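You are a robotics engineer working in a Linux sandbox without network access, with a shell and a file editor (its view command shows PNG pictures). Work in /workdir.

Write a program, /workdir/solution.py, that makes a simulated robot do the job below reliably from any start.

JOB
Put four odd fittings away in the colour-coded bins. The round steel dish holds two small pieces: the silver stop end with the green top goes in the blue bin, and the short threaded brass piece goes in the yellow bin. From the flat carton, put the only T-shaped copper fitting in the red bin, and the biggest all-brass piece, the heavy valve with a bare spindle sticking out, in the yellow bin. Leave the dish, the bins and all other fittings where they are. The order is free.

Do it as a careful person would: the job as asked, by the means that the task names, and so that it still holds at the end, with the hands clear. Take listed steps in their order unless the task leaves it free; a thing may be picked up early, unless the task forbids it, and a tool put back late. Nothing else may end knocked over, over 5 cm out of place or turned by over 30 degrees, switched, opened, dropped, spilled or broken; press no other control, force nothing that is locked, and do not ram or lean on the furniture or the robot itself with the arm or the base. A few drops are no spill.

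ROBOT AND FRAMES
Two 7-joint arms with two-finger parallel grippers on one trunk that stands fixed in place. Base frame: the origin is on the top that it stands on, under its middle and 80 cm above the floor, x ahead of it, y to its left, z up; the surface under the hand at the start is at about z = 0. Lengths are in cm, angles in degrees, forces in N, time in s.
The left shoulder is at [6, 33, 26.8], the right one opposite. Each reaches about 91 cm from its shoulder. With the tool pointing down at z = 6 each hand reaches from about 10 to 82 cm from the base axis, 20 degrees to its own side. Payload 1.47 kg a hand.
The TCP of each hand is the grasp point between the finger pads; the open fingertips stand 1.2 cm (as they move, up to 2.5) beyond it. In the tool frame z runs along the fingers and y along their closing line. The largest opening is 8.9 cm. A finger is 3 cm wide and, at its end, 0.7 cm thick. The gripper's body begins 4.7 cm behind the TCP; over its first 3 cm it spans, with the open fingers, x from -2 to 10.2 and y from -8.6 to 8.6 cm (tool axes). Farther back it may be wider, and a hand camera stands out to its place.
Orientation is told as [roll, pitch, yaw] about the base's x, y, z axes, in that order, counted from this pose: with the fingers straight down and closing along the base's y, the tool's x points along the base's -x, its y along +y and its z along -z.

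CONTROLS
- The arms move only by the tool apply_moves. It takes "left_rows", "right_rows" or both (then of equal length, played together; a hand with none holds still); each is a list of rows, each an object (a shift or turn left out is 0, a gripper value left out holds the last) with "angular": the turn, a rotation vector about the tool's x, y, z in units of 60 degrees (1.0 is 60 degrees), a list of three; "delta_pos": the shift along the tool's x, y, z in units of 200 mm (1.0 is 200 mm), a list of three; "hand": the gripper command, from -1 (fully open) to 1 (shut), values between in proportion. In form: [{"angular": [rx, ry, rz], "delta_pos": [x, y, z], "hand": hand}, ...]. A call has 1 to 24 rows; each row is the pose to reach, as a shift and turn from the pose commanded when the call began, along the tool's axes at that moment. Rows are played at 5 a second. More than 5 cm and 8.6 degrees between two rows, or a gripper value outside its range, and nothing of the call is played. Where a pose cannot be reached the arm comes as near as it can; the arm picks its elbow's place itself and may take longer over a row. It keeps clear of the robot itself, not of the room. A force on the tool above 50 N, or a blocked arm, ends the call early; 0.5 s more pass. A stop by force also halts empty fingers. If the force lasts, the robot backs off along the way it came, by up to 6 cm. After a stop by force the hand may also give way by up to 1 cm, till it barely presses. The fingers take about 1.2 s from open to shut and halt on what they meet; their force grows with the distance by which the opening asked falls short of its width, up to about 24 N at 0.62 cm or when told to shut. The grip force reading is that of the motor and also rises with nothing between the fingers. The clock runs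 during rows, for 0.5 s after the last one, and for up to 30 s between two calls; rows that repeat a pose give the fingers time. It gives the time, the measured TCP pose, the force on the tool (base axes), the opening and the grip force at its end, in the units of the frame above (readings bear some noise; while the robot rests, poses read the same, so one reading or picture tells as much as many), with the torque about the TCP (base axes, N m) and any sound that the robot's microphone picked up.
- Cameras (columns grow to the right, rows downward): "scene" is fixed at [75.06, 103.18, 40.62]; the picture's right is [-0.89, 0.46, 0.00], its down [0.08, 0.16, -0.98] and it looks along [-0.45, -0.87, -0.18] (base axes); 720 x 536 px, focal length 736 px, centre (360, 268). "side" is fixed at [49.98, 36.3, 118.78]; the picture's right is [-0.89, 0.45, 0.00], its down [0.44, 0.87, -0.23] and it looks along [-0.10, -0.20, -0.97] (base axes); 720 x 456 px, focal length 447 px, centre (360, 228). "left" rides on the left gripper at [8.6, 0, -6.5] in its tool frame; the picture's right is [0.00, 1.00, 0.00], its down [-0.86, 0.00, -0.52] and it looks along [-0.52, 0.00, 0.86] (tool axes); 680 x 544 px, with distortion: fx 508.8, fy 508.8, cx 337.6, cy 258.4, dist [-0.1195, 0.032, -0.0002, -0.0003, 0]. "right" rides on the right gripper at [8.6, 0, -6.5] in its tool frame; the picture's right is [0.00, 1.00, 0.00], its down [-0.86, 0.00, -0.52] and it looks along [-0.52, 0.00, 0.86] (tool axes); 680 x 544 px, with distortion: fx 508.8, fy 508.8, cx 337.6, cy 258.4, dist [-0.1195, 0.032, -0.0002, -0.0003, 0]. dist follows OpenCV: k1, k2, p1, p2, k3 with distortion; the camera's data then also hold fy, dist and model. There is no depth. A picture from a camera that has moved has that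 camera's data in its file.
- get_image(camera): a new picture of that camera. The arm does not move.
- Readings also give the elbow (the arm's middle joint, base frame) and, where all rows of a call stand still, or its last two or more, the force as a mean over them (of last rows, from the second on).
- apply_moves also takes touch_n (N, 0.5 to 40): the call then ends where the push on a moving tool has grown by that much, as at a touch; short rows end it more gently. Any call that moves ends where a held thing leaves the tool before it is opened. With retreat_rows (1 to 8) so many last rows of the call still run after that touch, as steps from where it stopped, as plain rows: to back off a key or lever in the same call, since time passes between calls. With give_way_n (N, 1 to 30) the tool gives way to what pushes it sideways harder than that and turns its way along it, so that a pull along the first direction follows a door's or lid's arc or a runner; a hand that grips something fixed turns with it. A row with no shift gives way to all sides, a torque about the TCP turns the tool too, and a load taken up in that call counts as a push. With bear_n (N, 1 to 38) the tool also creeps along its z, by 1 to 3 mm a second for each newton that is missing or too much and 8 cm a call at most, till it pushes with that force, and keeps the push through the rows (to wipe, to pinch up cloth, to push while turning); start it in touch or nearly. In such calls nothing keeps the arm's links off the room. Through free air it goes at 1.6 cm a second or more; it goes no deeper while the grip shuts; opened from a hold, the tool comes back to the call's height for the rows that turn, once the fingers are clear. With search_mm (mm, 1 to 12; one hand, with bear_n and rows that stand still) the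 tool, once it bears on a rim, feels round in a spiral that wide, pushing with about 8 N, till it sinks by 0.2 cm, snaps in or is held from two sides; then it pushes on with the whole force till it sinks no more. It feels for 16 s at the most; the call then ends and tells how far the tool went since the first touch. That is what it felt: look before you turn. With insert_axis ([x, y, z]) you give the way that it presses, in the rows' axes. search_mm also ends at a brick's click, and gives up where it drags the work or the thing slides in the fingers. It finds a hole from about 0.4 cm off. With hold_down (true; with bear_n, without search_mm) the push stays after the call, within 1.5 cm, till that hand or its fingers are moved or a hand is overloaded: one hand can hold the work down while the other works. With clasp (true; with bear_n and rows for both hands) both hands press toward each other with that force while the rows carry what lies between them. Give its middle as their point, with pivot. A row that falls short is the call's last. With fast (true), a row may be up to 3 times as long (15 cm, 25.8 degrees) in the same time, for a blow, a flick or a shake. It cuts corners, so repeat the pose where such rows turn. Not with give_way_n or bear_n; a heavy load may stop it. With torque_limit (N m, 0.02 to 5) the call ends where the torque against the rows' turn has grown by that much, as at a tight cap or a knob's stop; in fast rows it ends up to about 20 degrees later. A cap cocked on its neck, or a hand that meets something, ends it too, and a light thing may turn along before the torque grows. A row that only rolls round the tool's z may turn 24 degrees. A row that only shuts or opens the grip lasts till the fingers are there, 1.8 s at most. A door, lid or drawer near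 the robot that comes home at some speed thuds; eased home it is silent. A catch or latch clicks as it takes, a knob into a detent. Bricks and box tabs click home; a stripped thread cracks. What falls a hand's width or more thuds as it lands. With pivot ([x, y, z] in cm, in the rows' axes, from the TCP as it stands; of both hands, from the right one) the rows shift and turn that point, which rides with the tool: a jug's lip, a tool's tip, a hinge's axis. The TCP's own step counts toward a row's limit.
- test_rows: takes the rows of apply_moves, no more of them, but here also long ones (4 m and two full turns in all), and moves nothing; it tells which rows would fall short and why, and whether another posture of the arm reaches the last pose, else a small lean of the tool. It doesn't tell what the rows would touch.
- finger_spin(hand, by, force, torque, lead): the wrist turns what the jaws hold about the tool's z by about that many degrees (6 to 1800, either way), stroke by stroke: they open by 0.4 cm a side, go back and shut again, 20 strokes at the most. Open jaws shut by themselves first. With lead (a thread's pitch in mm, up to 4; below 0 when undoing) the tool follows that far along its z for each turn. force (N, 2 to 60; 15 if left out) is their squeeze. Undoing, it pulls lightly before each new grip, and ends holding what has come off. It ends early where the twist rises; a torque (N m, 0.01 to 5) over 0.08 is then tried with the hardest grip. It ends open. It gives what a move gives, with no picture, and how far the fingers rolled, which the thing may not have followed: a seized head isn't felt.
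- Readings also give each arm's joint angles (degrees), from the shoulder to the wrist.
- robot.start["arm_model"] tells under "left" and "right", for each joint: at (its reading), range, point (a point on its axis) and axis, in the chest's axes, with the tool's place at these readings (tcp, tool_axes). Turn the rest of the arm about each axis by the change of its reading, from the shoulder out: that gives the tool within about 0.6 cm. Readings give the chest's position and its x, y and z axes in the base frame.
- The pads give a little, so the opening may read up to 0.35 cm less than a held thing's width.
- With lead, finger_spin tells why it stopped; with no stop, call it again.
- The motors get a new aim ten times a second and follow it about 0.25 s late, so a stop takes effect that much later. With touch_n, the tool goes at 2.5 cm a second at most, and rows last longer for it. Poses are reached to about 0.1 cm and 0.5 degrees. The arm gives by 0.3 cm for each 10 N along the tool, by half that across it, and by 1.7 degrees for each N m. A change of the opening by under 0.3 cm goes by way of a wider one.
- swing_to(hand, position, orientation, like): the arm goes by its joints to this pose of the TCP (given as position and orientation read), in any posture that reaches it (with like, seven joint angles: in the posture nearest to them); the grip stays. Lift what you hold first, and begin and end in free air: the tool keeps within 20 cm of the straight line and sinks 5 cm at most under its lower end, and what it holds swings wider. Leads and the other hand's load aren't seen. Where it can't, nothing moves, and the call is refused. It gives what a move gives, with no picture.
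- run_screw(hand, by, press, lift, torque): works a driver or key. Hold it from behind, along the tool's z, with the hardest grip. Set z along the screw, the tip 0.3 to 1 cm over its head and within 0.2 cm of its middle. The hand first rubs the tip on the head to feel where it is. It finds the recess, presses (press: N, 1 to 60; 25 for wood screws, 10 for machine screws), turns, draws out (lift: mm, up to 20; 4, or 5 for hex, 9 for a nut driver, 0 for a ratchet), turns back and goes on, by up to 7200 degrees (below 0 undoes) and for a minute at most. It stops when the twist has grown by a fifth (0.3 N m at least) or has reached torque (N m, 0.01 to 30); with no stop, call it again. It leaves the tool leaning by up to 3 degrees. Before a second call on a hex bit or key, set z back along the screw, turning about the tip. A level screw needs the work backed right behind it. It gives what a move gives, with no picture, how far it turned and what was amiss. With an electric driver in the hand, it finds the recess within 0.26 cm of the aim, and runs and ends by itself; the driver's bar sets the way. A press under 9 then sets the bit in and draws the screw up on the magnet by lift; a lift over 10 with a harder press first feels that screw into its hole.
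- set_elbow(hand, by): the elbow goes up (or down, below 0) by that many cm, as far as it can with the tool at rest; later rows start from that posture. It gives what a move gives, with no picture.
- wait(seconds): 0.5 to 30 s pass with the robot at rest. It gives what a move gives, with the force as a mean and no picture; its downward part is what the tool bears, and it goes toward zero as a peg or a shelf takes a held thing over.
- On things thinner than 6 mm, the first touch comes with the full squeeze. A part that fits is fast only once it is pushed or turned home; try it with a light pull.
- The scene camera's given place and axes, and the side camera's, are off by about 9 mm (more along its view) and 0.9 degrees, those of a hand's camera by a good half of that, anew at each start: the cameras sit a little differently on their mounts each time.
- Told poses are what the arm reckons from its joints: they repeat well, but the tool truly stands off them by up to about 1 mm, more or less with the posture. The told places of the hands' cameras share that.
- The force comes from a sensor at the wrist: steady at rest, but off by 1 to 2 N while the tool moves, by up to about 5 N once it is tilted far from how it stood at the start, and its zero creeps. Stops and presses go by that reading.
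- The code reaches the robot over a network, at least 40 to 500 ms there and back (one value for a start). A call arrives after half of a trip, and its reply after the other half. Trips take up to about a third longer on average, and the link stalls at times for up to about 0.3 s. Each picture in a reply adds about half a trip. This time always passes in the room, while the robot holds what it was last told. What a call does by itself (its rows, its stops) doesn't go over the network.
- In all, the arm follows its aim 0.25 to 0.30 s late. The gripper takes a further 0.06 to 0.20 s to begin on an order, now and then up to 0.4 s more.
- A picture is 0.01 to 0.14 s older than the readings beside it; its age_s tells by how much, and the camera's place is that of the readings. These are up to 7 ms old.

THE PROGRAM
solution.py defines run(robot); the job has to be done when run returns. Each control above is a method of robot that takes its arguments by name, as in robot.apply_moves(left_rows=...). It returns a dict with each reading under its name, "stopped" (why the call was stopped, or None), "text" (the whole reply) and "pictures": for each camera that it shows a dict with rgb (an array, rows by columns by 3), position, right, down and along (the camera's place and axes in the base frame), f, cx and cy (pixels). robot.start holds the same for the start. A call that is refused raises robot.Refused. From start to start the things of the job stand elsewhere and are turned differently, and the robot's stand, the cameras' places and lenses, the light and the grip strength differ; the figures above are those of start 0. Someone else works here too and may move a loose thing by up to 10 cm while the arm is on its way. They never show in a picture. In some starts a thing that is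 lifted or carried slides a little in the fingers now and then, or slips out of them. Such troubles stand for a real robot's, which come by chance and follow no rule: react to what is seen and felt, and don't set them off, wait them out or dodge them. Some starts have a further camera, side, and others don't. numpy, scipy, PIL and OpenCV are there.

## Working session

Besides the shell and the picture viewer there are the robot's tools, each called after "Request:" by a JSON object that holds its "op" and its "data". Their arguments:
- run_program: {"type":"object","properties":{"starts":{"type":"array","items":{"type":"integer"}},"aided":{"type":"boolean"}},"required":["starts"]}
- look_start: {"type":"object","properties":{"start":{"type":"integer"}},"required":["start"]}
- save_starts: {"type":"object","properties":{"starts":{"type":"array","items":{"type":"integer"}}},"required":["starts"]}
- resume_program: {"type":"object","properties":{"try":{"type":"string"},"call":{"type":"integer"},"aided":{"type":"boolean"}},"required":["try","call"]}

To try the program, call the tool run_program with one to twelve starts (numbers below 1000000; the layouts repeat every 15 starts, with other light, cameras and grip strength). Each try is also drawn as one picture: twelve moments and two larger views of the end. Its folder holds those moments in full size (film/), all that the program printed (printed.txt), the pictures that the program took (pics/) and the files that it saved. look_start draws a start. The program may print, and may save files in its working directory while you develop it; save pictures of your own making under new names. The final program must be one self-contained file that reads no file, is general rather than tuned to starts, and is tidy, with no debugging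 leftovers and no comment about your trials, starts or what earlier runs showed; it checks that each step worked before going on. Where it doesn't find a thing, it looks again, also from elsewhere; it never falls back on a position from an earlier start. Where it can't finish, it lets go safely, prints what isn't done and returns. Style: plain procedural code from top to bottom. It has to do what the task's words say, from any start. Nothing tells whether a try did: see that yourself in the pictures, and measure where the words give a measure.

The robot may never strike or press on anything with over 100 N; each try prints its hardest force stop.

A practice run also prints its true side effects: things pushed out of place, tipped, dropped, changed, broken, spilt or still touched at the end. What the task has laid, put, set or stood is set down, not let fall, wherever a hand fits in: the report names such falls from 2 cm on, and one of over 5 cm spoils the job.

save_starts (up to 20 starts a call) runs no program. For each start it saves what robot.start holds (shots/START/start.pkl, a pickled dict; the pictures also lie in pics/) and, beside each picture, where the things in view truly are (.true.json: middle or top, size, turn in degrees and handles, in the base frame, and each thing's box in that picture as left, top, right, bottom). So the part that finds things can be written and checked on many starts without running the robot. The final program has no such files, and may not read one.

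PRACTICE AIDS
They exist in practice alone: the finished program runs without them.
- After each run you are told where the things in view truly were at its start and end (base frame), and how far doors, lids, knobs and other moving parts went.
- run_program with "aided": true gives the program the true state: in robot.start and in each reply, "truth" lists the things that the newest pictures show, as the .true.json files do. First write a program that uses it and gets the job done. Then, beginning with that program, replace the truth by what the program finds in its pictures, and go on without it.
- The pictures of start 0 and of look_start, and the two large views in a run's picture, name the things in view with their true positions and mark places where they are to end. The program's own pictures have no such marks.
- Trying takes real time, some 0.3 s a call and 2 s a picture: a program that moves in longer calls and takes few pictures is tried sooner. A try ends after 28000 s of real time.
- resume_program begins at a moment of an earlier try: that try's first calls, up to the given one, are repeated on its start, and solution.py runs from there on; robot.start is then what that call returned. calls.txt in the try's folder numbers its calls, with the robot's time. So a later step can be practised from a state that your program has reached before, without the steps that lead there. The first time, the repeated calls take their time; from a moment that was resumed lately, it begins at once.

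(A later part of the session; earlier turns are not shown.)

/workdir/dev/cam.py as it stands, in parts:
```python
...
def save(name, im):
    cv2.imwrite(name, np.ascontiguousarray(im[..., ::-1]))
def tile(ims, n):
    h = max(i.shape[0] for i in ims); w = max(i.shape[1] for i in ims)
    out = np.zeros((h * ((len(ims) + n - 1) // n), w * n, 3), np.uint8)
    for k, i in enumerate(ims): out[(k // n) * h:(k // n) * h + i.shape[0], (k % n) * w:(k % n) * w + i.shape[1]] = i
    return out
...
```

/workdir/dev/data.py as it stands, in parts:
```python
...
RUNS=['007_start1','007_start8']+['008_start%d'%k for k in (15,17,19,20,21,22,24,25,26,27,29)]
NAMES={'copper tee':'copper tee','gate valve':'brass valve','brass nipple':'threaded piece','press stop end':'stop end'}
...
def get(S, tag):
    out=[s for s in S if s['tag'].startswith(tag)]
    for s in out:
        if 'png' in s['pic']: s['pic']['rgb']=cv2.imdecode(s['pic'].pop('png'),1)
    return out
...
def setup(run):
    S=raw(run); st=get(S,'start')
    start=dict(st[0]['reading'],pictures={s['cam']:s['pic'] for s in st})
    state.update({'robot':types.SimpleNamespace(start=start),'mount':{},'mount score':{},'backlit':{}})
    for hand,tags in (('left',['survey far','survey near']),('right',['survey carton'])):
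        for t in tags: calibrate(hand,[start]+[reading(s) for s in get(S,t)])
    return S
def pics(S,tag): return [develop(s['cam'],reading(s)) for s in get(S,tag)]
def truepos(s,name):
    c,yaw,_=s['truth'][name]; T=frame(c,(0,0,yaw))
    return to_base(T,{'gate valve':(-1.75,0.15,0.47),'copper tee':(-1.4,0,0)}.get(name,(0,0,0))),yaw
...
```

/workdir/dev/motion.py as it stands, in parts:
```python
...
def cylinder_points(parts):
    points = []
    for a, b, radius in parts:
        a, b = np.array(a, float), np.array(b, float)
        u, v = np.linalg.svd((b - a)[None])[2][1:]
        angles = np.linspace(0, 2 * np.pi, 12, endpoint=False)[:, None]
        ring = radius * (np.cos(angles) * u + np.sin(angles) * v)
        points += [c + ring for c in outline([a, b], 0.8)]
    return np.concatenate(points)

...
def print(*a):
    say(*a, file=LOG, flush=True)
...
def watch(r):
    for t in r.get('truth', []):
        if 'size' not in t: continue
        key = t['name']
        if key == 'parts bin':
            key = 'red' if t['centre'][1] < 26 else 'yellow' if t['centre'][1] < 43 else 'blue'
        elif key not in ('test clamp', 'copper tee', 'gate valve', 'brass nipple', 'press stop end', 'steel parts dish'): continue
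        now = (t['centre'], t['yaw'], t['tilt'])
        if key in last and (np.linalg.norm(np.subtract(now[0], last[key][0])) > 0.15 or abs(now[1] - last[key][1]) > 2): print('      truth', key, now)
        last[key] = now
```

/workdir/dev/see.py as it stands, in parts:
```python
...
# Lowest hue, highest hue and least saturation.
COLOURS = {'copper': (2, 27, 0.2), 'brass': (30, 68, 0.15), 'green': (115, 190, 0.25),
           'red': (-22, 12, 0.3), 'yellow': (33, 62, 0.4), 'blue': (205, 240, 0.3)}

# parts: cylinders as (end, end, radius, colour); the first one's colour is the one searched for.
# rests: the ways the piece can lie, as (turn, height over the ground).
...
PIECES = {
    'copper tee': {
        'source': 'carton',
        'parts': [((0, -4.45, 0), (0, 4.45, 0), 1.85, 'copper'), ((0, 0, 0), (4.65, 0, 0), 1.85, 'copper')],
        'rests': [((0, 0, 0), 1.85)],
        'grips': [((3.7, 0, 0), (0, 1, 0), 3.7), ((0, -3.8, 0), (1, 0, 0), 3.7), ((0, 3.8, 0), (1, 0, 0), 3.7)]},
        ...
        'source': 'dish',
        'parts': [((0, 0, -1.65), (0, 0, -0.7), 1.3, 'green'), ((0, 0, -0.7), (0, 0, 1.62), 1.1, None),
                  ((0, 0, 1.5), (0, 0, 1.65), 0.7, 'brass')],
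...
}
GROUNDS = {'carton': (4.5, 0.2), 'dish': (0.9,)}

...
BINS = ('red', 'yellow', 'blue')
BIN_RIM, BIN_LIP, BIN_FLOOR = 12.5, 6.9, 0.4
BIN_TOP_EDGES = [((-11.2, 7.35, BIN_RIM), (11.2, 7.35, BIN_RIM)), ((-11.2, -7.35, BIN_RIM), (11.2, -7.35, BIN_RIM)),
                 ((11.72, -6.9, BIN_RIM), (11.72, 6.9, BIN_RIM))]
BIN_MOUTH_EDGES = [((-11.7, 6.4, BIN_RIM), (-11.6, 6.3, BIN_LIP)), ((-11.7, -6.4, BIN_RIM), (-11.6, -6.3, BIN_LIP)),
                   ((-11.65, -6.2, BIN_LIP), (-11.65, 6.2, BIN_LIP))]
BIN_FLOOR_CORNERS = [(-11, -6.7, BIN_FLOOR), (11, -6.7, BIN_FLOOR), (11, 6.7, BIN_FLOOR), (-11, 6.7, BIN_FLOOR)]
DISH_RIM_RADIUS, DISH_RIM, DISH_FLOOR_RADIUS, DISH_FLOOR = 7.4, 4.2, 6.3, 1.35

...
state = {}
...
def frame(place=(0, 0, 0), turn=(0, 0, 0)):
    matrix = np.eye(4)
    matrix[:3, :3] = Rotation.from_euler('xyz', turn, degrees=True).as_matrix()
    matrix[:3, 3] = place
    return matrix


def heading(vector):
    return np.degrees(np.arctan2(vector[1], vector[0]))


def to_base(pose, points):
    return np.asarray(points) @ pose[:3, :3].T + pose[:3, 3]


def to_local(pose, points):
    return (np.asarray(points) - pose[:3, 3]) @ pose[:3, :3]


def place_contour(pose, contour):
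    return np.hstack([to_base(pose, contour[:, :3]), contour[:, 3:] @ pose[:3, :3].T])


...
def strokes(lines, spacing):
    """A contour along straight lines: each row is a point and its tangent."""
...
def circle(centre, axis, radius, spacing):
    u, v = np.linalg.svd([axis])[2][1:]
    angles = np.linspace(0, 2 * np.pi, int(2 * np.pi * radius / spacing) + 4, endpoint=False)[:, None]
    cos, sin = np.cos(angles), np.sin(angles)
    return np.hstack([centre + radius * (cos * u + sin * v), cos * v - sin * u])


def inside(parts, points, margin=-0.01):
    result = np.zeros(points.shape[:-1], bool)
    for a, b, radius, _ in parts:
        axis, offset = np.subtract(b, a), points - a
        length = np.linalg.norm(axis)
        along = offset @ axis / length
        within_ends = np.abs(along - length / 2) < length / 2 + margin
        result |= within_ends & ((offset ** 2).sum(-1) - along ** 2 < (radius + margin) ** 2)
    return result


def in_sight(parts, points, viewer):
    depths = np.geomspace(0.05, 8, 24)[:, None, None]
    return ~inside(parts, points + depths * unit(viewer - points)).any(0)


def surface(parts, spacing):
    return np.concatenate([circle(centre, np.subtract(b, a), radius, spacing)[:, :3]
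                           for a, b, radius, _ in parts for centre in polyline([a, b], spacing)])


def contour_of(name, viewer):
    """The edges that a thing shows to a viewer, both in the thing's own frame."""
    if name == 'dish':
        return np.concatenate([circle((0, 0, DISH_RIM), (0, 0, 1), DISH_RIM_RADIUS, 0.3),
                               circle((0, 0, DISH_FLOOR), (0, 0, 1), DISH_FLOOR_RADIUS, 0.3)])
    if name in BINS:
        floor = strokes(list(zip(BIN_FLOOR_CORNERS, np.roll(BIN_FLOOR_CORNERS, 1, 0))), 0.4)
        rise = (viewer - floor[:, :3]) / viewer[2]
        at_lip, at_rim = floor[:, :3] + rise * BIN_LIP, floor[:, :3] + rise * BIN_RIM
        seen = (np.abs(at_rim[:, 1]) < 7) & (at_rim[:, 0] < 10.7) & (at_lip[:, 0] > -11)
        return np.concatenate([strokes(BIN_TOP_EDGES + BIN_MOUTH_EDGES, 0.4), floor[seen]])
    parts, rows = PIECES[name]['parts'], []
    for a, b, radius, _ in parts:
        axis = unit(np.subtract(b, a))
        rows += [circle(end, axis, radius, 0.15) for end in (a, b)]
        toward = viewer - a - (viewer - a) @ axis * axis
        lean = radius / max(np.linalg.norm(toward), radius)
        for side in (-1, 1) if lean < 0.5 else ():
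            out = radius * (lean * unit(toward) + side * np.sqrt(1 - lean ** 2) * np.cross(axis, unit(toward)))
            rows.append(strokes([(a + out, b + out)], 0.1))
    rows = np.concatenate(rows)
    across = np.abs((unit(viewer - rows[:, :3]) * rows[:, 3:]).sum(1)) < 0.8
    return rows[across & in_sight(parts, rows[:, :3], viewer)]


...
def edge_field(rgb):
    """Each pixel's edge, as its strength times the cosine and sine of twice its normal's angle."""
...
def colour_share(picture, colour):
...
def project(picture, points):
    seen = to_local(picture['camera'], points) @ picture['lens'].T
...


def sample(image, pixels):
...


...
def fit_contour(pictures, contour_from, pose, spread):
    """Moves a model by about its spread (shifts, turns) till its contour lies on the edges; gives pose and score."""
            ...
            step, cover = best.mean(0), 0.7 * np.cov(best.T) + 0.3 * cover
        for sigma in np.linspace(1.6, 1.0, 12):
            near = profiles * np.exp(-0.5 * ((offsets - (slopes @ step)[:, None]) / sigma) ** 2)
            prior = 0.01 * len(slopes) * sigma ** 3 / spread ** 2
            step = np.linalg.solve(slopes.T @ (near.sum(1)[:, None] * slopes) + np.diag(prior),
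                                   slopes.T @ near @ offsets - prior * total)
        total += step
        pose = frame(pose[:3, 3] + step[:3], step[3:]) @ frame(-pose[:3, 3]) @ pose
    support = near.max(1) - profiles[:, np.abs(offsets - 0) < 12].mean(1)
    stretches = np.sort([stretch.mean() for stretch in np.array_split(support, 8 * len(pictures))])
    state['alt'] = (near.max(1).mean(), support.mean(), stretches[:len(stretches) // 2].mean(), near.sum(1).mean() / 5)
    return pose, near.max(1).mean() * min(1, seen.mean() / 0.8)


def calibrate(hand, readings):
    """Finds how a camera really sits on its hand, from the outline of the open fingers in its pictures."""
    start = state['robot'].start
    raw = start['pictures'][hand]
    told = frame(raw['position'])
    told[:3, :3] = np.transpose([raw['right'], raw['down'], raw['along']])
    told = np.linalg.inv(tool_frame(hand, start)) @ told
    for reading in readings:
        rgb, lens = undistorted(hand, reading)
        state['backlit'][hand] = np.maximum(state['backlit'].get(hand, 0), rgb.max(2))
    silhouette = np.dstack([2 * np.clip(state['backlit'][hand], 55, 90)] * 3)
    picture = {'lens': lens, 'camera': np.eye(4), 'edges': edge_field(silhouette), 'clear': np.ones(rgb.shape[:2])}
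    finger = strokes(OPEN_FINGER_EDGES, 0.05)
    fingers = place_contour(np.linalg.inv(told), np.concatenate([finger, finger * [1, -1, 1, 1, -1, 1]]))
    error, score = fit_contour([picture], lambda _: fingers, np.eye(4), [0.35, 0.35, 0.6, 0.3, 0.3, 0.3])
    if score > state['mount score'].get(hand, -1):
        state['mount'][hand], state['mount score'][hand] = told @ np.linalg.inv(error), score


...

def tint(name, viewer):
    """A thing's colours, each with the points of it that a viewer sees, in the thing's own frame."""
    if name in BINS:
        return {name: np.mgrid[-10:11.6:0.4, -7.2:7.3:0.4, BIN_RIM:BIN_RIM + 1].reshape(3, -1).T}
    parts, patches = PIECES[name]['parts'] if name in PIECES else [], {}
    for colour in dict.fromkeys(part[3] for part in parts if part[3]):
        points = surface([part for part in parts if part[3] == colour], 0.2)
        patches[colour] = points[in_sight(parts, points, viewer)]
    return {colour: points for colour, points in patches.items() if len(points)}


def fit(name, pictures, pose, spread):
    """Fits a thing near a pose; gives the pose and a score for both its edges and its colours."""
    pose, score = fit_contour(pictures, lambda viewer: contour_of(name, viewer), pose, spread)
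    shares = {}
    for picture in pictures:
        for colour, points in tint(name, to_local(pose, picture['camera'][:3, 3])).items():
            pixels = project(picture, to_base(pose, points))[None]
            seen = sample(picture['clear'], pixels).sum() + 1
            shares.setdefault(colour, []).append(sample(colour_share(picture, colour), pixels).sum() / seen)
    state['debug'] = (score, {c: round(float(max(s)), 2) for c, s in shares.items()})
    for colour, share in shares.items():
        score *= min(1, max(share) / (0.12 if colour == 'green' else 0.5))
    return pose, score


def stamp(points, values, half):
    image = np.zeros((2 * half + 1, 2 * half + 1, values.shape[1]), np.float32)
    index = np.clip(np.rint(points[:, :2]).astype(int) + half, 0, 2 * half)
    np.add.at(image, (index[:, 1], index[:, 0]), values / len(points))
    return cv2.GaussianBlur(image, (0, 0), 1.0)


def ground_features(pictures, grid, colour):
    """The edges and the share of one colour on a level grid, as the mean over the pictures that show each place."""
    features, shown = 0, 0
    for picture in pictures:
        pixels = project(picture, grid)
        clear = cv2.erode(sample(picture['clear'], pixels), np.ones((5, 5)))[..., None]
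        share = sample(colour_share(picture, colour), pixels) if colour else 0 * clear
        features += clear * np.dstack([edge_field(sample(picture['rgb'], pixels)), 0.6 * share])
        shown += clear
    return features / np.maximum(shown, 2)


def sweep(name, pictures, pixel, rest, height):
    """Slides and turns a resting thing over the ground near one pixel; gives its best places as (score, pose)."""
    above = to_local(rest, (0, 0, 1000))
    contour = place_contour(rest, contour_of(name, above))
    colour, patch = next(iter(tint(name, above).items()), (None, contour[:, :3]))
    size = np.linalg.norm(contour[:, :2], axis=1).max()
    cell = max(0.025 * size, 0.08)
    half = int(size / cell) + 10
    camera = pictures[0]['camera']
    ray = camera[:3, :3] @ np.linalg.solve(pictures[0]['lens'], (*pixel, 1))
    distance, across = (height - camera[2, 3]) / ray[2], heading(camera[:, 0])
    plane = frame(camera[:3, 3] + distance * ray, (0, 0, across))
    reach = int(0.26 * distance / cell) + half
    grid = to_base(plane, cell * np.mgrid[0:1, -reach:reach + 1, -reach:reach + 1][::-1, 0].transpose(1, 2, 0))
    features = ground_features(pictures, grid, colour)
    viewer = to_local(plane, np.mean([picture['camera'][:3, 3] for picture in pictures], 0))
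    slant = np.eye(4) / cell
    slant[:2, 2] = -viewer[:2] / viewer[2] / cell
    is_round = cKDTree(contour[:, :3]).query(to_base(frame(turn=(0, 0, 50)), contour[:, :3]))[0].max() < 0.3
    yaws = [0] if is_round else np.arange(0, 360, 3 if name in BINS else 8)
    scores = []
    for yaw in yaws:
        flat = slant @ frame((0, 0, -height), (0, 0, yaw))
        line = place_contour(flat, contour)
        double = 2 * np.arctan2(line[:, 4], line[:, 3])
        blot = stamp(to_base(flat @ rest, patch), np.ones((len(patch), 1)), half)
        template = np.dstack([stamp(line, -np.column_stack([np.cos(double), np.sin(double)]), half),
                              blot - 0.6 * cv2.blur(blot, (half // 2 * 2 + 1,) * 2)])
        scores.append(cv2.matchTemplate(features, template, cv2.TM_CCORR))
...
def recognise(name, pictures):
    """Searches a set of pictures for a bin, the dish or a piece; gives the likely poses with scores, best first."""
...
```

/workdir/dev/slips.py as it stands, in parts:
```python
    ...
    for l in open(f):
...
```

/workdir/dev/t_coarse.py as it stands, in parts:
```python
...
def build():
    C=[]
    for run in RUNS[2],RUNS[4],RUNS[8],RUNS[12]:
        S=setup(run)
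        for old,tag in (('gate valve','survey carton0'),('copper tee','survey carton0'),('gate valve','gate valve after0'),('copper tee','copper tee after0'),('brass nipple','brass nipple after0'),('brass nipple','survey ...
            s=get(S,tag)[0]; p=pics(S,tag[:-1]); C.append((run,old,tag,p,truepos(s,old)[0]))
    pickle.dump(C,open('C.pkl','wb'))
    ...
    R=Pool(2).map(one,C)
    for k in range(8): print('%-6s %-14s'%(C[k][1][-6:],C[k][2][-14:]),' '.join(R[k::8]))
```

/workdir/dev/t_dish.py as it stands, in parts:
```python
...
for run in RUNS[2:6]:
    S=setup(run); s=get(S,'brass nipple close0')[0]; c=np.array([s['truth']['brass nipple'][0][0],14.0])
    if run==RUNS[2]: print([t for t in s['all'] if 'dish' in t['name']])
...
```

View /workdir/dev/v.png

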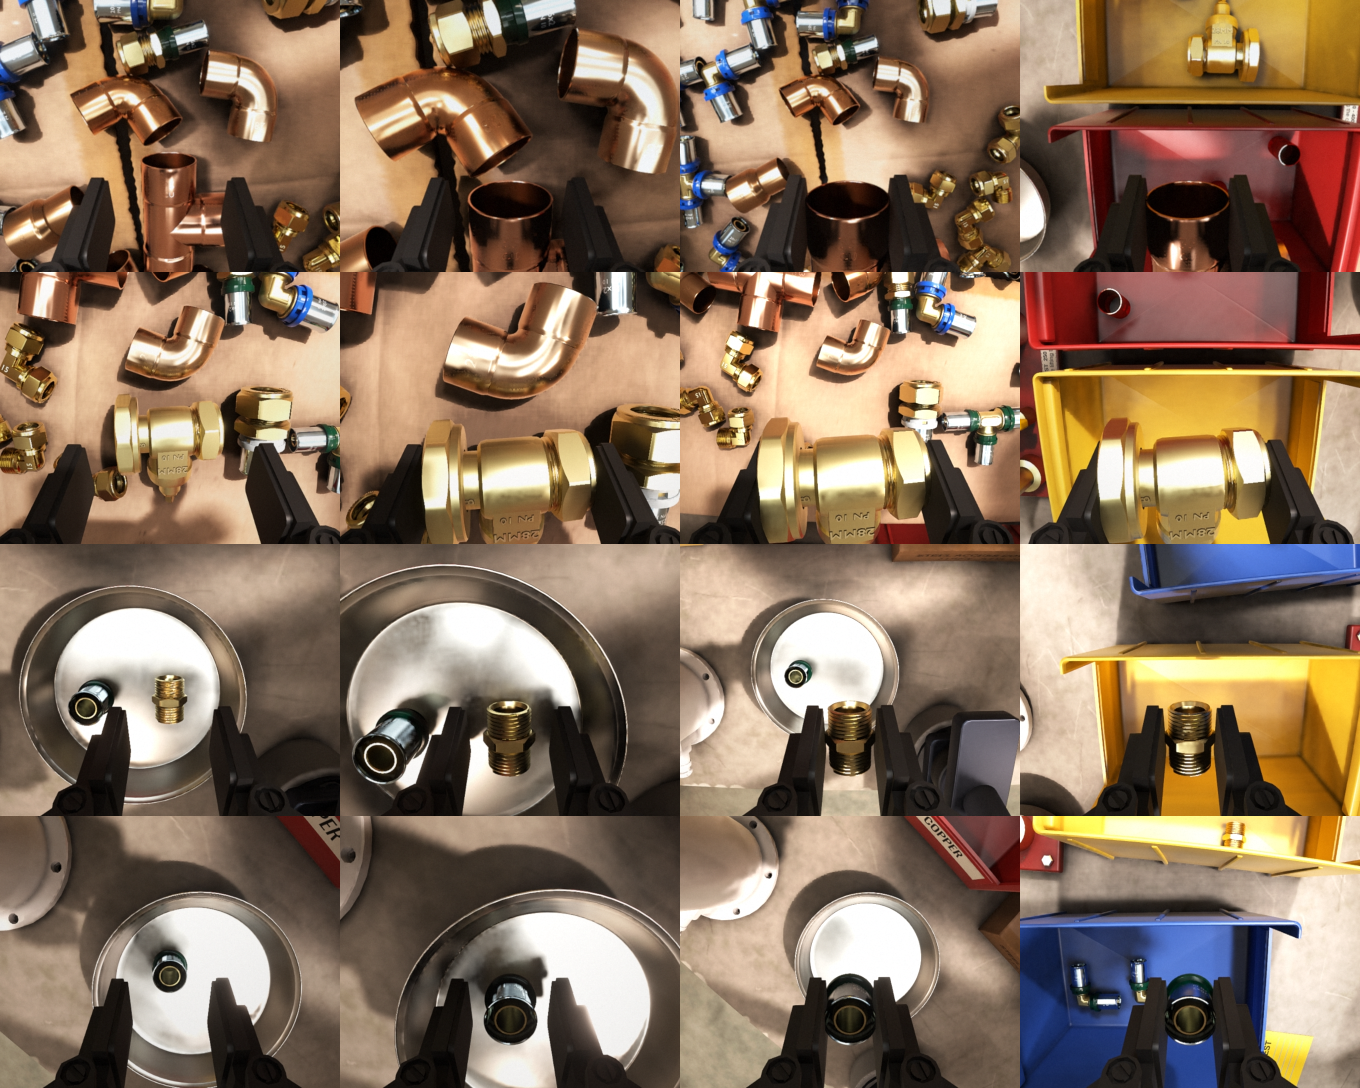

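```bash
cd /workdir/dev; python slips.py '/workdir/runs/008*' 2>&1 | cut -c1-420 | head -30; cat ../runs/008_start15/printed.txt | head -40
```

```text
/workdir/runs/008_start15/log.txt ['R']
/workdir/runs/008_start17/log.txt ['R']
/workdir/runs/008_start18/log.txt ['R', 'R', 'R', 'R', 'R', 'R', 'R', 'R', 'R', 'R', 'R', 'R']
/workdir/runs/008_start19/log.txt []
/workdir/runs/008_start20/log.txt ['R']
/workdir/runs/008_start21/log.txt ['R']
/workdir/runs/008_start22/log.txt ['R']
/workdir/runs/008_start24/log.txt []
/workdir/runs/008_start25/log.txt ['R']
/workdir/runs/008_start26/log.txt ['R']
/workdir/runs/008_start27/log.txt ['copper tee slid t=226.0 d 3.8->3.9 dz -1.5->-1.8 tilt 90->94 w=3.76', 'copper tee slid t=231.5 d 3.9->4.1 dz -1.8->-2.3 tilt 94->101 w=3.71']
/workdir/runs/008_start29/log.txt ['R']
```

```bash
cd /workdir/dev; python - <<'E'
s=open('see.py').read()
old=s[s.index("    support = near.max(1)"):s.index("def calibrate(")]
new='''    support = near.max(1) - profiles[:, np.abs(offsets) < 12].mean(1)
    return pose, support.mean() * min(1, seen.mean() / 0.6)


'''
s=s.replace(old,new)
s=s.replace("    state['debug'] = (score, {c: round(float(max(s)), 2) for c, s in shares.items()})\n","    state['debug'] = (score, {c: round(float(max(s)), 2) for c, s in shares.items()})  #D\n")
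s=s.replace("(0.12 if colour == 'green' else 0.5)","(0.05 if colour == 'green' else 0.35)")
open('see.py','w').write(s)
E
cat > t_check.py <<'E'
from data import *
cv2.setNumThreads(1)
BIN={'copper tee':'red','gate valve':'yellow','brass nipple':'yellow','press stop end':'blue'}
def best_true(name,P,c,yaw):
    return max((fit(name,P,frame(c,(0,0,yaw+d))@frame(turn=t),[.3,.3,.4,3,3,5]) for d in (0,90) for t,_ in PIECES[name]['rests'][:2]),key=lambda f:f[1])
def one(run):
    S=setup(run); out={}; rng=np.random.default_rng(1)
    for old,name in NAMES.items():
        if not get(S,old+' over bin'): continue
        P=pics(S,old+' close')[:3]; c,yaw=truepos(get(S,old+' close')[0],old)
        pose,sc=best_true(name,P,c,yaw); fit(name,P,pose,[0]*6); out[name,'close']=sc; 
        for k,v in state['debug'][1].items(): out[name,'share '+k]=v
        H=pics(S,old+' hover')[:1]
        p2,s2=fit(name,H,pose,[.25,.25,0.1,2,2,3]); out[name,'hover']=s2; out[name,'hover shift']=np.linalg.norm(p2[:3,3]-pose[:3,3])
        for k,v in state['debug'][1].items(): out[name,'hover share '+k]=v
        out[name,'hover false']=max(fit(name,H,frame((2*np.cos(a),2*np.sin(a),0))@pose,[.25,.25,.1,2,2,3])[1] for a in np.arange(0,6.2,1.05))
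        A=pics(S,old+' after')[:3]; s=get(S,old+' after')[0]; c,yaw=truepos(s,old)
        pose,sc=best_true(name,A,c,yaw); out[name,'in bin']=sc
        out[name,'in bin false']=max(fit(name,A,frame((5*np.cos(a),5*np.sin(a),0))@pose,[.5,.5,.4,3,3,5])[1] for a in np.arange(0,6.2,1.05))
        b=BIN[old]; bc,byaw,_=s['truth'][b]; T=frame((*bc[:2],0),(0,0,byaw+90))
        F=recognise(b,A); out[name,'bin']=F[0][1]; out[name,'bin err']=np.linalg.norm(F[0][0][:3,3]-T[:3,3]); out[name,'bin yaw']=abs((heading(F[0][0][:,0])-byaw-90+180)%360-180)
        out[name,'bin 2nd']=max([f[1] for f in F if np.abs(f[0]-F[0][0]).max()>0.8]+[0])
        O=pics(S,old+' over bin')[:1]
        p2,s2=fit(b,O,F[0][0],[.3,.3,0,0,0,1]); out[name,'over']=s2; out[name,'over shift']=np.linalg.norm(p2[:3,3]-F[0][0][:3,3])
        out[name,'over false']=max(fit(b,O,F[0][0]@frame((2*np.cos(a),2*np.sin(a),0)),[.3,.3,0,0,0,1])[1] for a in np.arange(0,6.2,np.pi/4))
    return out
if __name__=='__main__':
    from multiprocessing import Pool
    R=Pool(2).map(one,[RUNS[k] for k in (0,2,4,5,8,10,11,12)])
    for k in R[1]: print('%-15s %-18s'%k,' '.join('%.2f'%r[k] for r in R if k in r))
E
time python t_check.py
```

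```text
copper tee      close              0.31 0.31 0.41 0.36 0.45 0.33 0.40 0.36
copper tee      share copper       0.94 0.85 0.82 0.91 0.87 0.92 0.89 0.97
copper tee      hover              0.32 0.41 0.41 0.43 0.49 0.41 0.46 0.44
copper tee      hover shift        0.16 0.33 0.20 0.27 0.24 0.14 0.29 0.29
copper tee      hover share copper 0.97 0.94 0.92 0.97 0.95 0.97 0.95 0.98
copper tee      hover false        0.21 0.21 0.19 0.21 0.20 0.16 0.14 0.19
copper tee      in bin             0.31 0.38 0.43 0.40 0.49 0.36 0.42 0.35
copper tee      in bin false       0.16 0.24 0.21 0.22 0.18 0.15 0.17 0.18
copper tee      bin                0.27 0.32 0.34 0.29 0.35 0.27 0.30 0.24
copper tee      bin err            0.22 0.14 0.17 0.10 0.24 0.06 0.07 2.99
copper tee      bin yaw            179.97 179.77 179.98 179.69 179.87 179.97 179.87 179.68
copper tee      bin 2nd            0.26 0.28 0.28 0.26 0.29 0.27 0.29 0.22
copper tee      over               0.18 0.22 0.24 0.21 0.24 0.18 0.21 0.22
copper tee      over shift         0.05 0.23 0.02 0.18 0.09 0.05 0.13 0.26
copper tee      over false         0.21 0.22 0.24 0.24 0.24 0.17 0.23 0.27
brass valve     close              0.37 0.38 0.39 0.38 0.39 0.40 0.42 0.42
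brass valve     share brass        0.65 0.71 0.69 0.60 0.57 0.69 0.68 0.53
brass valve     hover              0.36 0.35 0.37 0.36 0.40 0.38 0.37 0.40
brass valve     hover shift        0.11 0.04 0.10 0.12 0.11 0.23 0.06 0.09
brass valve     hover share brass  0.63 0.69 0.67 0.58 0.57 0.69 0.68 0.50
brass valve     hover false        0.14 0.13 0.13 0.11 0.12 0.12 0.12 0.15
brass valve     in bin             0.35 0.37 0.38 0.37 0.41 0.36 0.37 0.39
brass valve     in bin false       0.13 0.14 0.12 0.10 0.13 0.11 0.11 0.10
brass valve     bin                0.30 0.34 0.32 0.32 0.38 0.31 0.32 0.33
brass valve     bin err            0.14 0.01 0.17 2.99 0.05 2.94 2.96 0.29
brass valve     bin yaw            179.96 179.93 179.76 179.98 179.96 179.97 179.98 179.87
brass valve     bin 2nd            0.25 0.32 0.31 0.31 0.36 0.31 0.31 0.30
brass valve     over               0.19 0.21 0.20 0.22 0.22 0.24 0.23 0.20
brass valve     over shift         0.06 0.04 0.06 0.50 0.04 0.45 0.46 0.38
brass valve     over false         0.22 0.21 0.23 0.21 0.25 0.26 0.24 0.25
threaded piece  close              0.36 0.36 0.39 0.37 0.39 0.36 0.36 0.37
threaded piece  share brass        0.94 0.93 0.86 0.88 0.88 0.84 0.78 0.85
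threaded piece  hover              0.35 0.38 0.39 0.41 0.39 0.43 0.39 0.38
threaded piece  hover shift        0.17 0.07 0.05 0.15 0.04 0.02 0.15 0.08
threaded piece  hover share brass  0.92 0.92 0.86 0.89 0.87 0.81 0.78 0.83
threaded piece  hover false        0.18 0.19 0.18 0.17 0.16 0.19 0.18 0.18
threaded piece  in bin             0.30 0.32 0.35 0.34 0.31 0.36 0.33 0.33
threaded piece  in bin false       0.15 0.18 0.16 0.16 0.15 0.17 0.19 0.19
threaded piece  bin                0.27 0.27 0.39 0.38 0.36 0.29 0.36 0.28
threaded piece  bin err            0.23 0.14 0.13 0.14 0.10 0.06 0.13 0.30
threaded piece  bin yaw            179.89 179.89 0.13 0.26 0.16 179.98 0.11 179.71
threaded piece  bin 2nd            0.25 0.25 0.26 0.29 0.24 0.29 0.28 0.28
threaded piece  over               0.23 0.23 0.28 0.31 0.34 0.24 0.25 0.20
threaded piece  over shift         0.11 0.07 0.24 0.03 0.01 0.07 0.06 0.03
threaded piece  over false         0.25 0.25 0.30 0.27 0.25 0.26 0.23 0.23
stop end        close              0.02 0.01 0.13 0.00 0.01 0.22 0.09 0.11
stop end        share green        0.00 0.00 0.10 0.00 0.00 0.02 0.01 0.01
stop end        share brass        0.96 0.96 0.96 0.96 0.96 0.96 0.96
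stop end        hover              0.14 0.00 0.14 0.00 0.00 0.00 0.00 0.00
stop end        hover shift        0.22 0.04 0.18 0.05 0.10 0.02 0.07 0.06
stop end        hover share green  0.02 0.00 0.10 0.00 0.00 0.00 0.00 0.00
stop end        hover share brass  0.96 0.96 0.96 0.94 0.89 0.95 0.96
stop end        hover false        0.00 0.03 0.06 0.00 0.00 0.00 0.00 0.00
stop end        in bin             0.32 0.00 0.34 0.01 0.03 0.03 0.05 0.03
stop end        in bin false       0.00 0.00 0.00 0.00 0.00 0.00 0.00 0.08
stop end        bin                0.37 0.43 0.38 0.43 0.40 0.54 0.41 0.35
stop end        bin err            0.29 0.04 0.20 0.25 0.16 0.13 3.03 0.08
stop end        bin yaw            0.37 179.55 179.65 0.25 179.57 0.46 0.55 179.99
stop end        bin 2nd            0.33 0.37 0.32 0.35 0.28 0.40 0.39 0.27
stop end        over               0.31 0.30 0.26 0.33 0.25 0.38 0.30 0.26
stop end        over shift         0.23 0.06 0.05 0.18 0.08 0.12 0.56 0.16
stop end        over false         0.26 0.27 0.19 0.28 0.18 0.31 0.34 0.20
real	7m17.305s
user	12m49.316s
sys	0m5.787s
```

```bash
cd /workdir/dev; cat > t_v.py <<'E'
from data import *
BIN={'copper tee':'red','gate valve':'yellow','brass nipple':'yellow','press stop end':'blue'}
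S=setup(RUNS[5]); ims=[]
for old,tag in (('copper tee','after0'),('copper tee','over bin'),('gate valve','after0'),('press stop end','after0')):
    s=get(S,old+' '+tag)[0]; p=pics(S,old+' '+tag)[0]; b=BIN[old]; bc,byaw,_=s['truth'][b]; T=frame((*bc[:2],0),(0,0,byaw+90))
    c=place_contour(T,contour_of(b,to_local(T,p['camera'][:3,3]))); im=p['rgb'].copy()
    for u,v in project(p,c[:,:3]): cv2.circle(im,(int(round(u)),int(round(v))),1,(0,255,0),-1)
    ims.append(im)
save('v.png',tile(ims,2))
E
python t_v.py
```

```text
(no output)
```

View /workdir/dev/v.png

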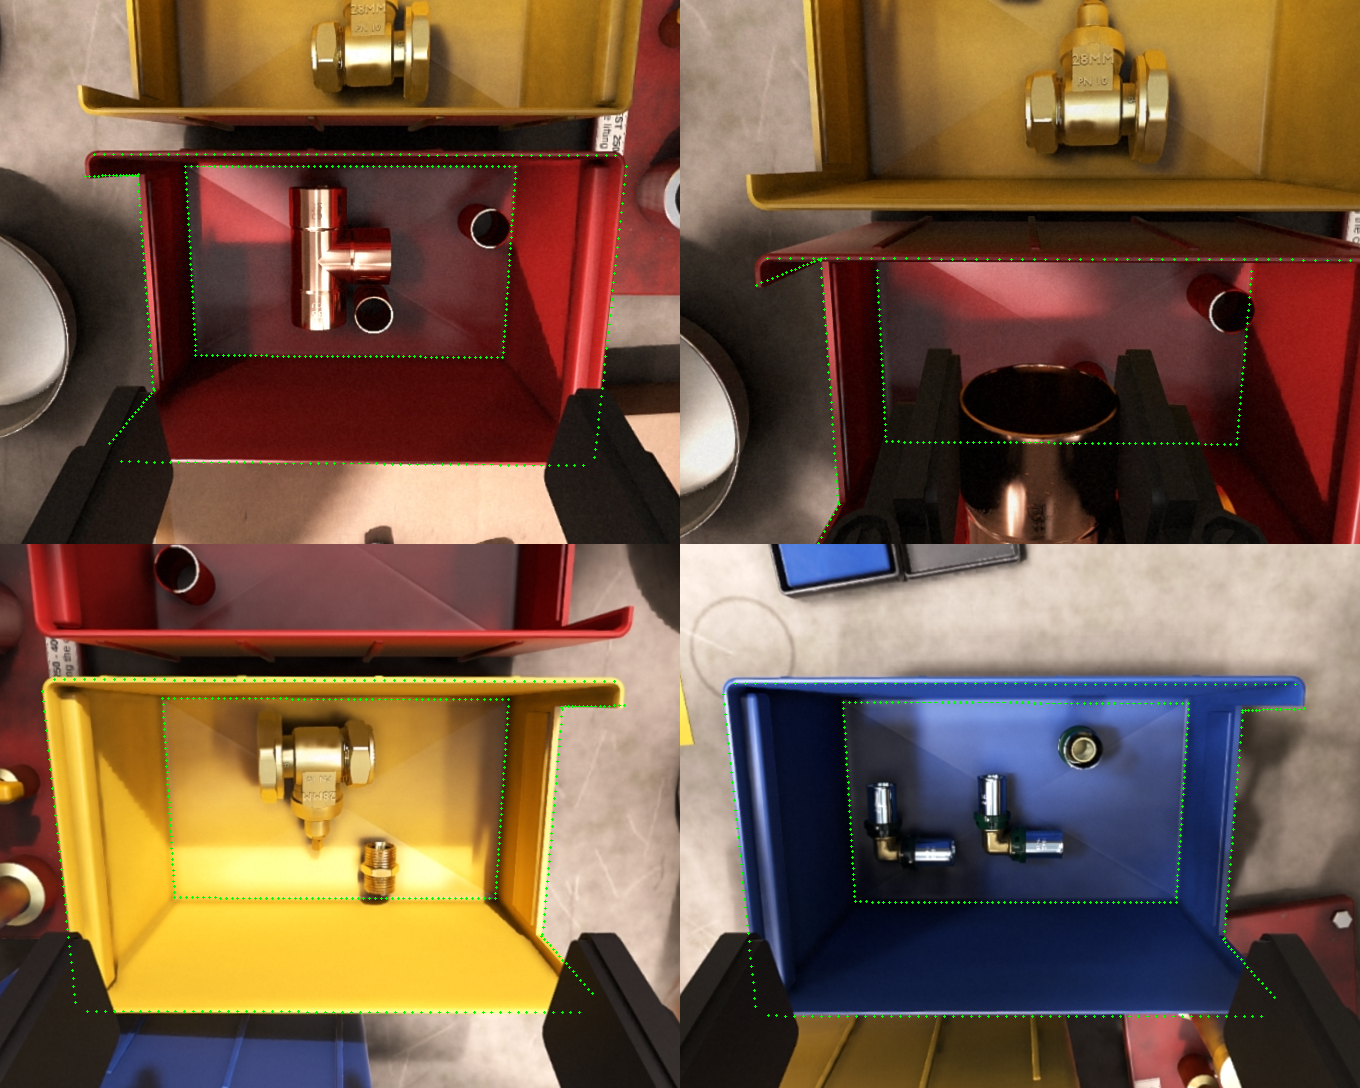

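```bash
cd /workdir/dev; python - <<'E'
s=open('see.py').read()
old=s[s.index("BIN_TOP_EDGES = "):s.index("DISH_RIM_RADIUS, ")]
new='''BIN_SIDE_EDGES = [((-11.2, 7.35, BIN_RIM), (11.2, 7.35, BIN_RIM)), ((-11.2, -7.35, BIN_RIM), (11.2, -7.35, BIN_RIM))]
BIN_END_EDGES = [((-11.7, 6.4, BIN_RIM), (-11.6, 6.3, BIN_LIP)), ((-11.7, -6.4, BIN_RIM), (-11.6, -6.3, BIN_LIP)),
                 ((-11.65, -6.2, BIN_LIP), (-11.65, 6.2, BIN_LIP)), ((11.72, -6.9, BIN_RIM), (11.72, 6.9, BIN_RIM))]
BIN_FLOOR_CORNERS = [(-11, -6.7, BIN_FLOOR), (11, -6.7, BIN_FLOOR), (11, 6.7, BIN_FLOOR), (-11, 6.7, BIN_FLOOR)]
'''
s=s.replace(old,new)
s=s.replace("np.roll(BIN_FLOOR_CORNERS, 1, 0))), 0.4)","np.roll(BIN_FLOOR_CORNERS, 1, 0))), 0.8)")
s=s.replace("[strokes(BIN_TOP_EDGES + BIN_MOUTH_EDGES, 0.4), floor[seen]]","[strokes(BIN_SIDE_EDGES, 0.5), strokes(BIN_END_EDGES, 0.25), floor[seen]]")
s=s.replace(", 'green': (115, 190, 0.25),\n           'red'",", 'red'").replace("'red': (-22, 12, 0.3), 'yellow'","'red': (-22, 12, 0.3),\n           'yellow'")
s=s.replace("1.3, 'green')","1.3, None)").replace("(0.05 if colour == 'green' else 0.35)","0.35")
old=s[s.index("def tint("):s.index("def stamp(")]
new='''def tinted_points(name, viewer):
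    """The points of a thing that show its colour to a viewer, both in the thing's own frame."""
    if name in BINS:
        return np.mgrid[-10:11.6:0.4, -7.2:7.3:0.4, BIN_RIM:BIN_RIM + 1].reshape(3, -1).T
    if name == 'dish':
        return np.empty((0, 3))
    parts = PIECES[name]['parts']
    points = surface(parts[PIECES[name].get('plain parts', 0):], 0.2)
    return points[in_sight(parts, points, viewer)]


def colour_of(name):
    return PIECES[name]['colour'] if name in PIECES else name


def fit(name, pictures, pose, spread):
    """Fits a thing near a pose; gives the pose and a score for both its edges and its colour."""
    pose, score = fit_contour(pictures, lambda viewer: contour_of(name, viewer), pose, spread)
    shares = []
    for picture in pictures:
        points = tinted_points(name, to_local(pose, picture['camera'][:3, 3]))
        if len(points):
            pixels = project(picture, to_base(pose, points))[None]
            seen = sample(picture['clear'], pixels).sum() + 1
            shares.append(sample(colour_share(picture, colour_of(name)), pixels).sum() / seen)
    return pose, score * min(1, max(shares, default=1) / 0.4)


'''
s=s.replace(old,new)
old=s[s.index("# parts: cylinders"):s.index("GROUNDS = ")]
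new='''# parts: cylinders as (end, end, radius); all have the piece's colour, save the first 'plain parts'.
# rests: the ways the piece can lie, as (turn, height over the ground).
# grips: (point, closing direction, width).
AROUND = [(np.cos(a), np.sin(a), 0) for a in np.radians(range(0, 180, 15))]
PIECES = {
    'copper tee': {
        'source': 'carton', 'colour': 'copper',
        'parts': [((0, -4.45, 0), (0, 4.45, 0), 1.85), ((0, 0, 0), (4.65, 0, 0), 1.85)],
        'rests': [((0, 0, 0), 1.85)],
        'grips': [((3.7, 0, 0), (0, 1, 0), 3.7), ((0, -3.8, 0), (1, 0, 0), 3.7), ((0, 3.8, 0), (1, 0, 0), 3.7)]},
    'brass valve': {
        'source': 'carton', 'colour': 'brass',
        'parts': [((0, -3.33, 0), (0, -2.04, 0), 2.72), ((0, -2.04, 0), (0, -1.3, 0), 1.25),
                  ((0, -1.3, 0), (0, 1.8, 0), 1.7), ((0, 1.8, 0), (0, 3.2, 0), 1.92), ((0, 0, 0), (3.55, 0, 0), 1.58),
                  ((3.55, 0, 0), (5.25, 0, 0), 0.8), ((5.25, 0, 0), (6.5, 0, 0), 0.28)],
        'rests': [((-6, 15, 0), 2.45), ((186, 15, 0), 2.45)],
        'grips': [((0, 0, 0), (0, 1, 0), 6.6)]},
    'threaded piece': {
        'source': 'dish', 'colour': 'brass',
        'parts': [((0, 0, -1.5), (0, 0, 1.5), 1.0), ((0, 0, -0.3), (0, 0, 0.3), 1.22)],
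        'rests': [((90, 0, 0), 1.1), ((0, 0, 0), 1.5)],
        'grips': [((0, 0, 0), (0, 0, 1), 3.0)] + [((0, 0, 0), way, 2.4) for way in AROUND]},
    'stop end': {
        'source': 'dish', 'colour': 'brass', 'plain parts': 2,
        'parts': [((0, 0, -1.65), (0, 0, -0.7), 1.3), ((0, 0, -0.7), (0, 0, 1.62), 1.1), ((0, 0, 1.5), (0, 0, 1.65), 0.7)],
        'rests': [((0, 0, 0), 1.65), ((85, 0, 0), 1.2), ((180, 0, 0), 1.65)],
        'grips': [((0, 0, 0), (0, 0, 1), 3.3)] + [((0, 0, 0.9), way, 2.2) for way in AROUND]},
}
'''
s=s.replace(old,new).replace("for a, b, radius, _ in parts","for a, b, radius in parts")
old=s[s.index("def ground_features("):]
new='''def ground_features(pictures, grid, colour):
    """The edges and the share of one colour on a level grid, as the mean over the pictures that show each place."""
    features, shown = 0, 0
    for picture in pictures:
        pixels = project(picture, grid)
        clear = cv2.erode(sample(picture['clear'], pixels), np.ones((5, 5)))[..., None]
        share = sample(colour_share(picture, colour), pixels) if colour in COLOURS else 0 * clear
        features += clear * np.dstack([edge_field(sample(picture['rgb'], pixels)), 0.6 * share])
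        shown += clear
    return features / np.maximum(shown, (len(pictures) + 1) / 2)


def sweep(name, pictures, pixel, rest, height):
    """Slides and turns a resting thing over the ground near one pixel; gives its best places as (score, pose)."""
    above = to_local(rest, (0, 0, 1000))
    contour, patch = place_contour(rest, contour_of(name, above)), to_base(rest, tinted_points(name, above))
    size = np.linalg.norm(contour[:, :2], axis=1).max()
    cell = max(0.025 * size, 0.08)
    half = int(size / cell) + 10
    camera = pictures[0]['camera']
    ray = camera[:3, :3] @ np.linalg.solve(pictures[0]['lens'], (*pixel, 1))
    distance, across = (height - camera[2, 3]) / ray[2], heading(camera[:, 0])
    plane = frame(camera[:3, 3] + distance * ray, (0, 0, across))
    reach = int(0.26 * distance / cell) + half
    grid = to_base(plane, cell * np.mgrid[0:1, -reach:reach + 1, -reach:reach + 1][::-1, 0].transpose(1, 2, 0))
    features = ground_features(pictures, grid, colour_of(name))
    viewer = to_local(plane, np.mean([picture['camera'][:3, 3] for picture in pictures], 0))
    slant = np.eye(4) / cell
    slant[:2, 2] = -viewer[:2] / viewer[2] / cell
    is_round = cKDTree(contour[:, :3]).query(to_base(frame(turn=(0, 0, 50)), contour[:, :3]))[0].max() < 0.3
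    yaws = [0] if is_round else range(0, 180, 3) if name in BINS else range(0, 360, 8)
    scores = []
    for yaw in yaws:
        flat = slant @ frame((0, 0, -height), (0, 0, yaw))
        line = place_contour(flat, contour)
        double = 2 * np.arctan2(line[:, 4], line[:, 3])
        blot = stamp(to_base(flat, patch), np.ones((len(patch), 1)), half)
        template = np.dstack([stamp(line, -np.column_stack([np.cos(double), np.sin(double)]), half),
                              blot - 0.6 * cv2.blur(blot, (half // 2 * 2 + 1,) * 2)])
        scores.append(cv2.matchTemplate(features, template, cv2.TM_CCORR))
    best, turned = np.max(scores, 0), np.argmax(scores, 0)
    peaks = np.argwhere(best == ndimage.maximum_filter(best, half // 2 * 2 + 1))
    return [(best[r, c], frame((*grid[r + half, c + half, :2], 0), (0, 0, across + yaws[turned[r, c]])) @ rest)
            for r, c in peaks if best[r, c] > 0.1]


def recognise(name, pictures):
    """Searches a set of pictures for a bin, the dish or a piece; gives the likeliest pose and its score."""
    if name in PIECES:
        rests = [(frame((0, 0, ground + lift), turn), ground + lift)
                 for turn, lift in PIECES[name]['rests'] for ground in GROUNDS[PIECES[name]['source']]]
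        spread = [0.35, 0.35, 0.6, 3, 3, 4]
    else:
        rests = [(frame(), BIN_RIM), (frame(turn=(0, 0, 180)), BIN_RIM)] if name in BINS else [(frame(), DISH_RIM)]
        spread = [0.7, 0.7, 0, 0, 0, 2]
    rows, columns = pictures[0]['clear'].shape
    pixels = [(u * columns / 6, v * rows / 11) for u, v in ((1, 2), (3, 2), (5, 2), (1, 6), (3, 6), (5, 6), (3, 9))]
    guesses = [guess for rest, height in rests for pixel in pixels for guess in sweep(name, pictures, pixel, rest, height)]
    distinct = []
    for _, pose in sorted(guesses, key=lambda guess: -guess[0]):
        if len(distinct) < 6 and all(np.abs(pose - other).max() > 0.8 for other in distinct):
            distinct.append(pose)
    state['fits'] = sorted((fit(name, pictures, pose, spread) for pose in distinct), key=lambda found: -found[1])  #D
    return state['fits'][0] if distinct else (None, 0)
'''
s=s.replace(old,new)
open('see.py','w').write(s)
E
cat > t_bins.py <<'E'
from data import *
cv2.setNumThreads(1)
BIN={'copper tee':'red','gate valve':'yellow','press stop end':'blue'}
def one(run):
    S=setup(run); out={}
    for b,tag in (('red','copper tee after'),('yellow','gate valve after'),('blue','press stop end after'),('red','survey near'),('yellow','survey near'),('blue','survey far'),('red','survey carton'),('red','survey far'),('blue','survey carton'),('dish','survey near'),('dish','brass nipple close'),('dish','survey far'),('dish','survey carton')):
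        A=pics(S,tag)[:3]; s=get(S,tag)[0]
        bc,byaw,_=s['truth'].get(b if b!='dish' else 'steel parts dish') or get(S,'brass nipple close')[0]['truth'][b if b!='dish' else 'steel parts dish']; T=frame((*bc[:2],0),(0,0,byaw+90))
        t=time.time(); pose,sc=recognise(b,A); t=time.time()-t
        if pose is None: out[b,tag]='none'; continue
        e=np.linalg.norm(pose[:3,3]-T[:3,3]); y=abs((heading(pose[:,0])-byaw-90+180)%360-180)*(b!='dish')
        second=max([f[1] for f in state['fits'] if np.abs(f[0]-pose).max()>0.8]+[0])
        out[b,tag]='%.2f/%.2f e%4.1f y%3d'%(sc,second,e,y)
        if 'after' in tag:
            O=pics(S,tag.replace('after','over bin'))[:1]
            p2,s2=fit(b,O,T,[.3,.3,0,0,0,1])
            f=max(fit(b,O,T@frame((2.5*np.cos(a),2.5*np.sin(a),0)),[.3,.3,0,0,0,1])[1] for a in np.arange(0,6.2,np.pi/2))
            out[b,'over']='%.2f/%.2f e%4.1f %3.0fs'%(s2,f,np.linalg.norm(p2[:3,3]-T[:3,3]),t)
    return out
if __name__=='__main__':
    from multiprocessing import Pool
    R=Pool(2).map(one,[RUNS[k] for k in (2,4,5,8,10,12)])
    for k in R[1]: print('%-6s %-14s'%(k[0],k[1][-14:]),' | '.join(r[k] for r in R if k in r))
E
time python t_bins.py
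```

```text
red    pper tee after 0.27/0.23 e 2.7 y179 | 0.44/0.22 e 0.2 y  0 | 0.24/0.22 e 0.7 y179 | 0.45/0.27 e 0.2 y  0 | 0.24/0.23 e 2.8 y179 | 0.24/0.21 e 2.8 y179
red    over           0.34/0.23 e 0.1  12s | 0.34/0.24 e 0.2  11s | 0.41/0.25 e 0.1   9s | 0.35/0.20 e 0.2   8s | 0.31/0.19 e 0.1   8s | 0.33/0.25 e 0.1   9s
yellow te valve after 0.29/0.26 e 1.0 y179 | 0.48/0.32 e 0.2 y  0 | 0.31/0.27 e 2.8 y179 | 0.56/0.33 e 0.1 y  0 | 0.29/0.29 e 0.8 y179 | 0.29/0.27 e 0.8 y179
yellow over           0.40/0.21 e 0.0   8s | 0.37/0.25 e 0.2   8s | 0.36/0.24 e 0.1   9s | 0.46/0.25 e 0.1  10s | 0.37/0.23 e 0.1   8s | 0.50/0.33 e 0.3  11s
blue   stop end after 0.51/0.30 e 0.0 y  0 | 0.48/0.33 e 0.2 y  0 | 0.46/0.26 e 0.1 y  0 | 0.46/0.31 e 0.1 y  0 | 0.57/0.34 e 0.1 y  0 | 0.49/0.28 e 0.1 y  0
blue   over           0.41/0.24 e 0.1   8s | 0.37/0.20 e 0.2   9s | 0.35/0.21 e 0.1  11s | 0.36/0.19 e 0.1  11s | 0.43/0.23 e 0.2  10s | 0.36/0.21 e 0.1   9s
red    survey near    0.46/0.28 e 0.2 y  0 | 0.45/0.29 e 0.2 y  0 | 0.42/0.25 e 0.1 y  0 | 0.43/0.26 e 0.1 y  0 | 0.47/0.28 e 0.2 y  0 | 0.45/0.28 e 0.1 y  0
yellow survey near    0.44/0.25 e 0.2 y  0 | 0.52/0.30 e 0.1 y  0 | 0.50/0.24 e 0.1 y  0 | 0.47/0.25 e 0.1 y  0 | 0.51/0.26 e 0.1 y  0 | 0.49/0.29 e 0.1 y  0
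blue   survey far     0.41/0.29 e 0.2 y  0 | 0.43/0.30 e 0.3 y  0 | 0.42/0.30 e 0.3 y  0 | 0.45/0.30 e 0.2 y  0 | 0.48/0.27 e 0.0 y  0 | 0.42/0.27 e 0.1 y  0
red    survey carton  0.04/0.03 e17.9 y 86 | 0.04/0.04 e18.5 y 82 | 0.07/0.00 e 9.9 y164 | 0.04/0.00 e15.9 y101 | 0.02/0.02 e19.2 y 89 | 0.11/0.01 e 9.1 y  3
red    survey far     0.02/0.01 e28.7 y173 | 0.03/0.02 e32.8 y  0 | 0.03/0.02 e32.9 y  2 | 0.04/0.02 e40.4 y 10 | 0.03/0.01 e22.8 y 13 | 0.02/0.00 e36.4 y  3
blue   survey carton  0.03/0.02 e79.1 y175 | 0.03/0.03 e80.9 y171 | 0.03/0.01 e79.0 y169 | 0.03/0.02 e81.0 y167 | 0.03/0.03 e79.6 y 14 | 0.04/0.03 e76.5 y177
dish   survey near    0.58/0.27 e 0.3 y  0 | 0.29/0.21 e19.0 y  0 | 0.57/0.29 e 0.2 y  0 | 0.26/0.23 e19.1 y  0 | 0.63/0.31 e 0.2 y  0 | 0.62/0.27 e 0.3 y  0
dish   s nipple close 0.56/0.05 e 0.1 y  0 | 0.58/0.05 e 0.1 y  0 | 0.59/0.05 e 0.1 y  0 | 0.58/0.04 e 0.1 y  0 | 0.61/0.05 e 0.0 y  0 | 0.61/0.09 e 0.0 y  0
dish   survey far     0.07/0.07 e68.3 y  0 | 0.08/0.08 e64.9 y  0 | 0.07/0.06 e68.5 y  0 | 0.07/0.07 e53.8 y  0 | 0.07/0.07 e53.9 y  0 | 0.08/0.07 e45.7 y  0
dish   survey carton  0.09/0.09 e31.1 y  0 | 0.09/0.08 e31.2 y  0 | 0.11/0.10 e53.4 y  0 | 0.08/0.08 e53.3 y  0 | 0.10/0.08 e53.5 y  0 | 0.11/0.10 e31.1 y  0
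real	5m59.853s
user	11m29.550s
sys	0m4.900s
```

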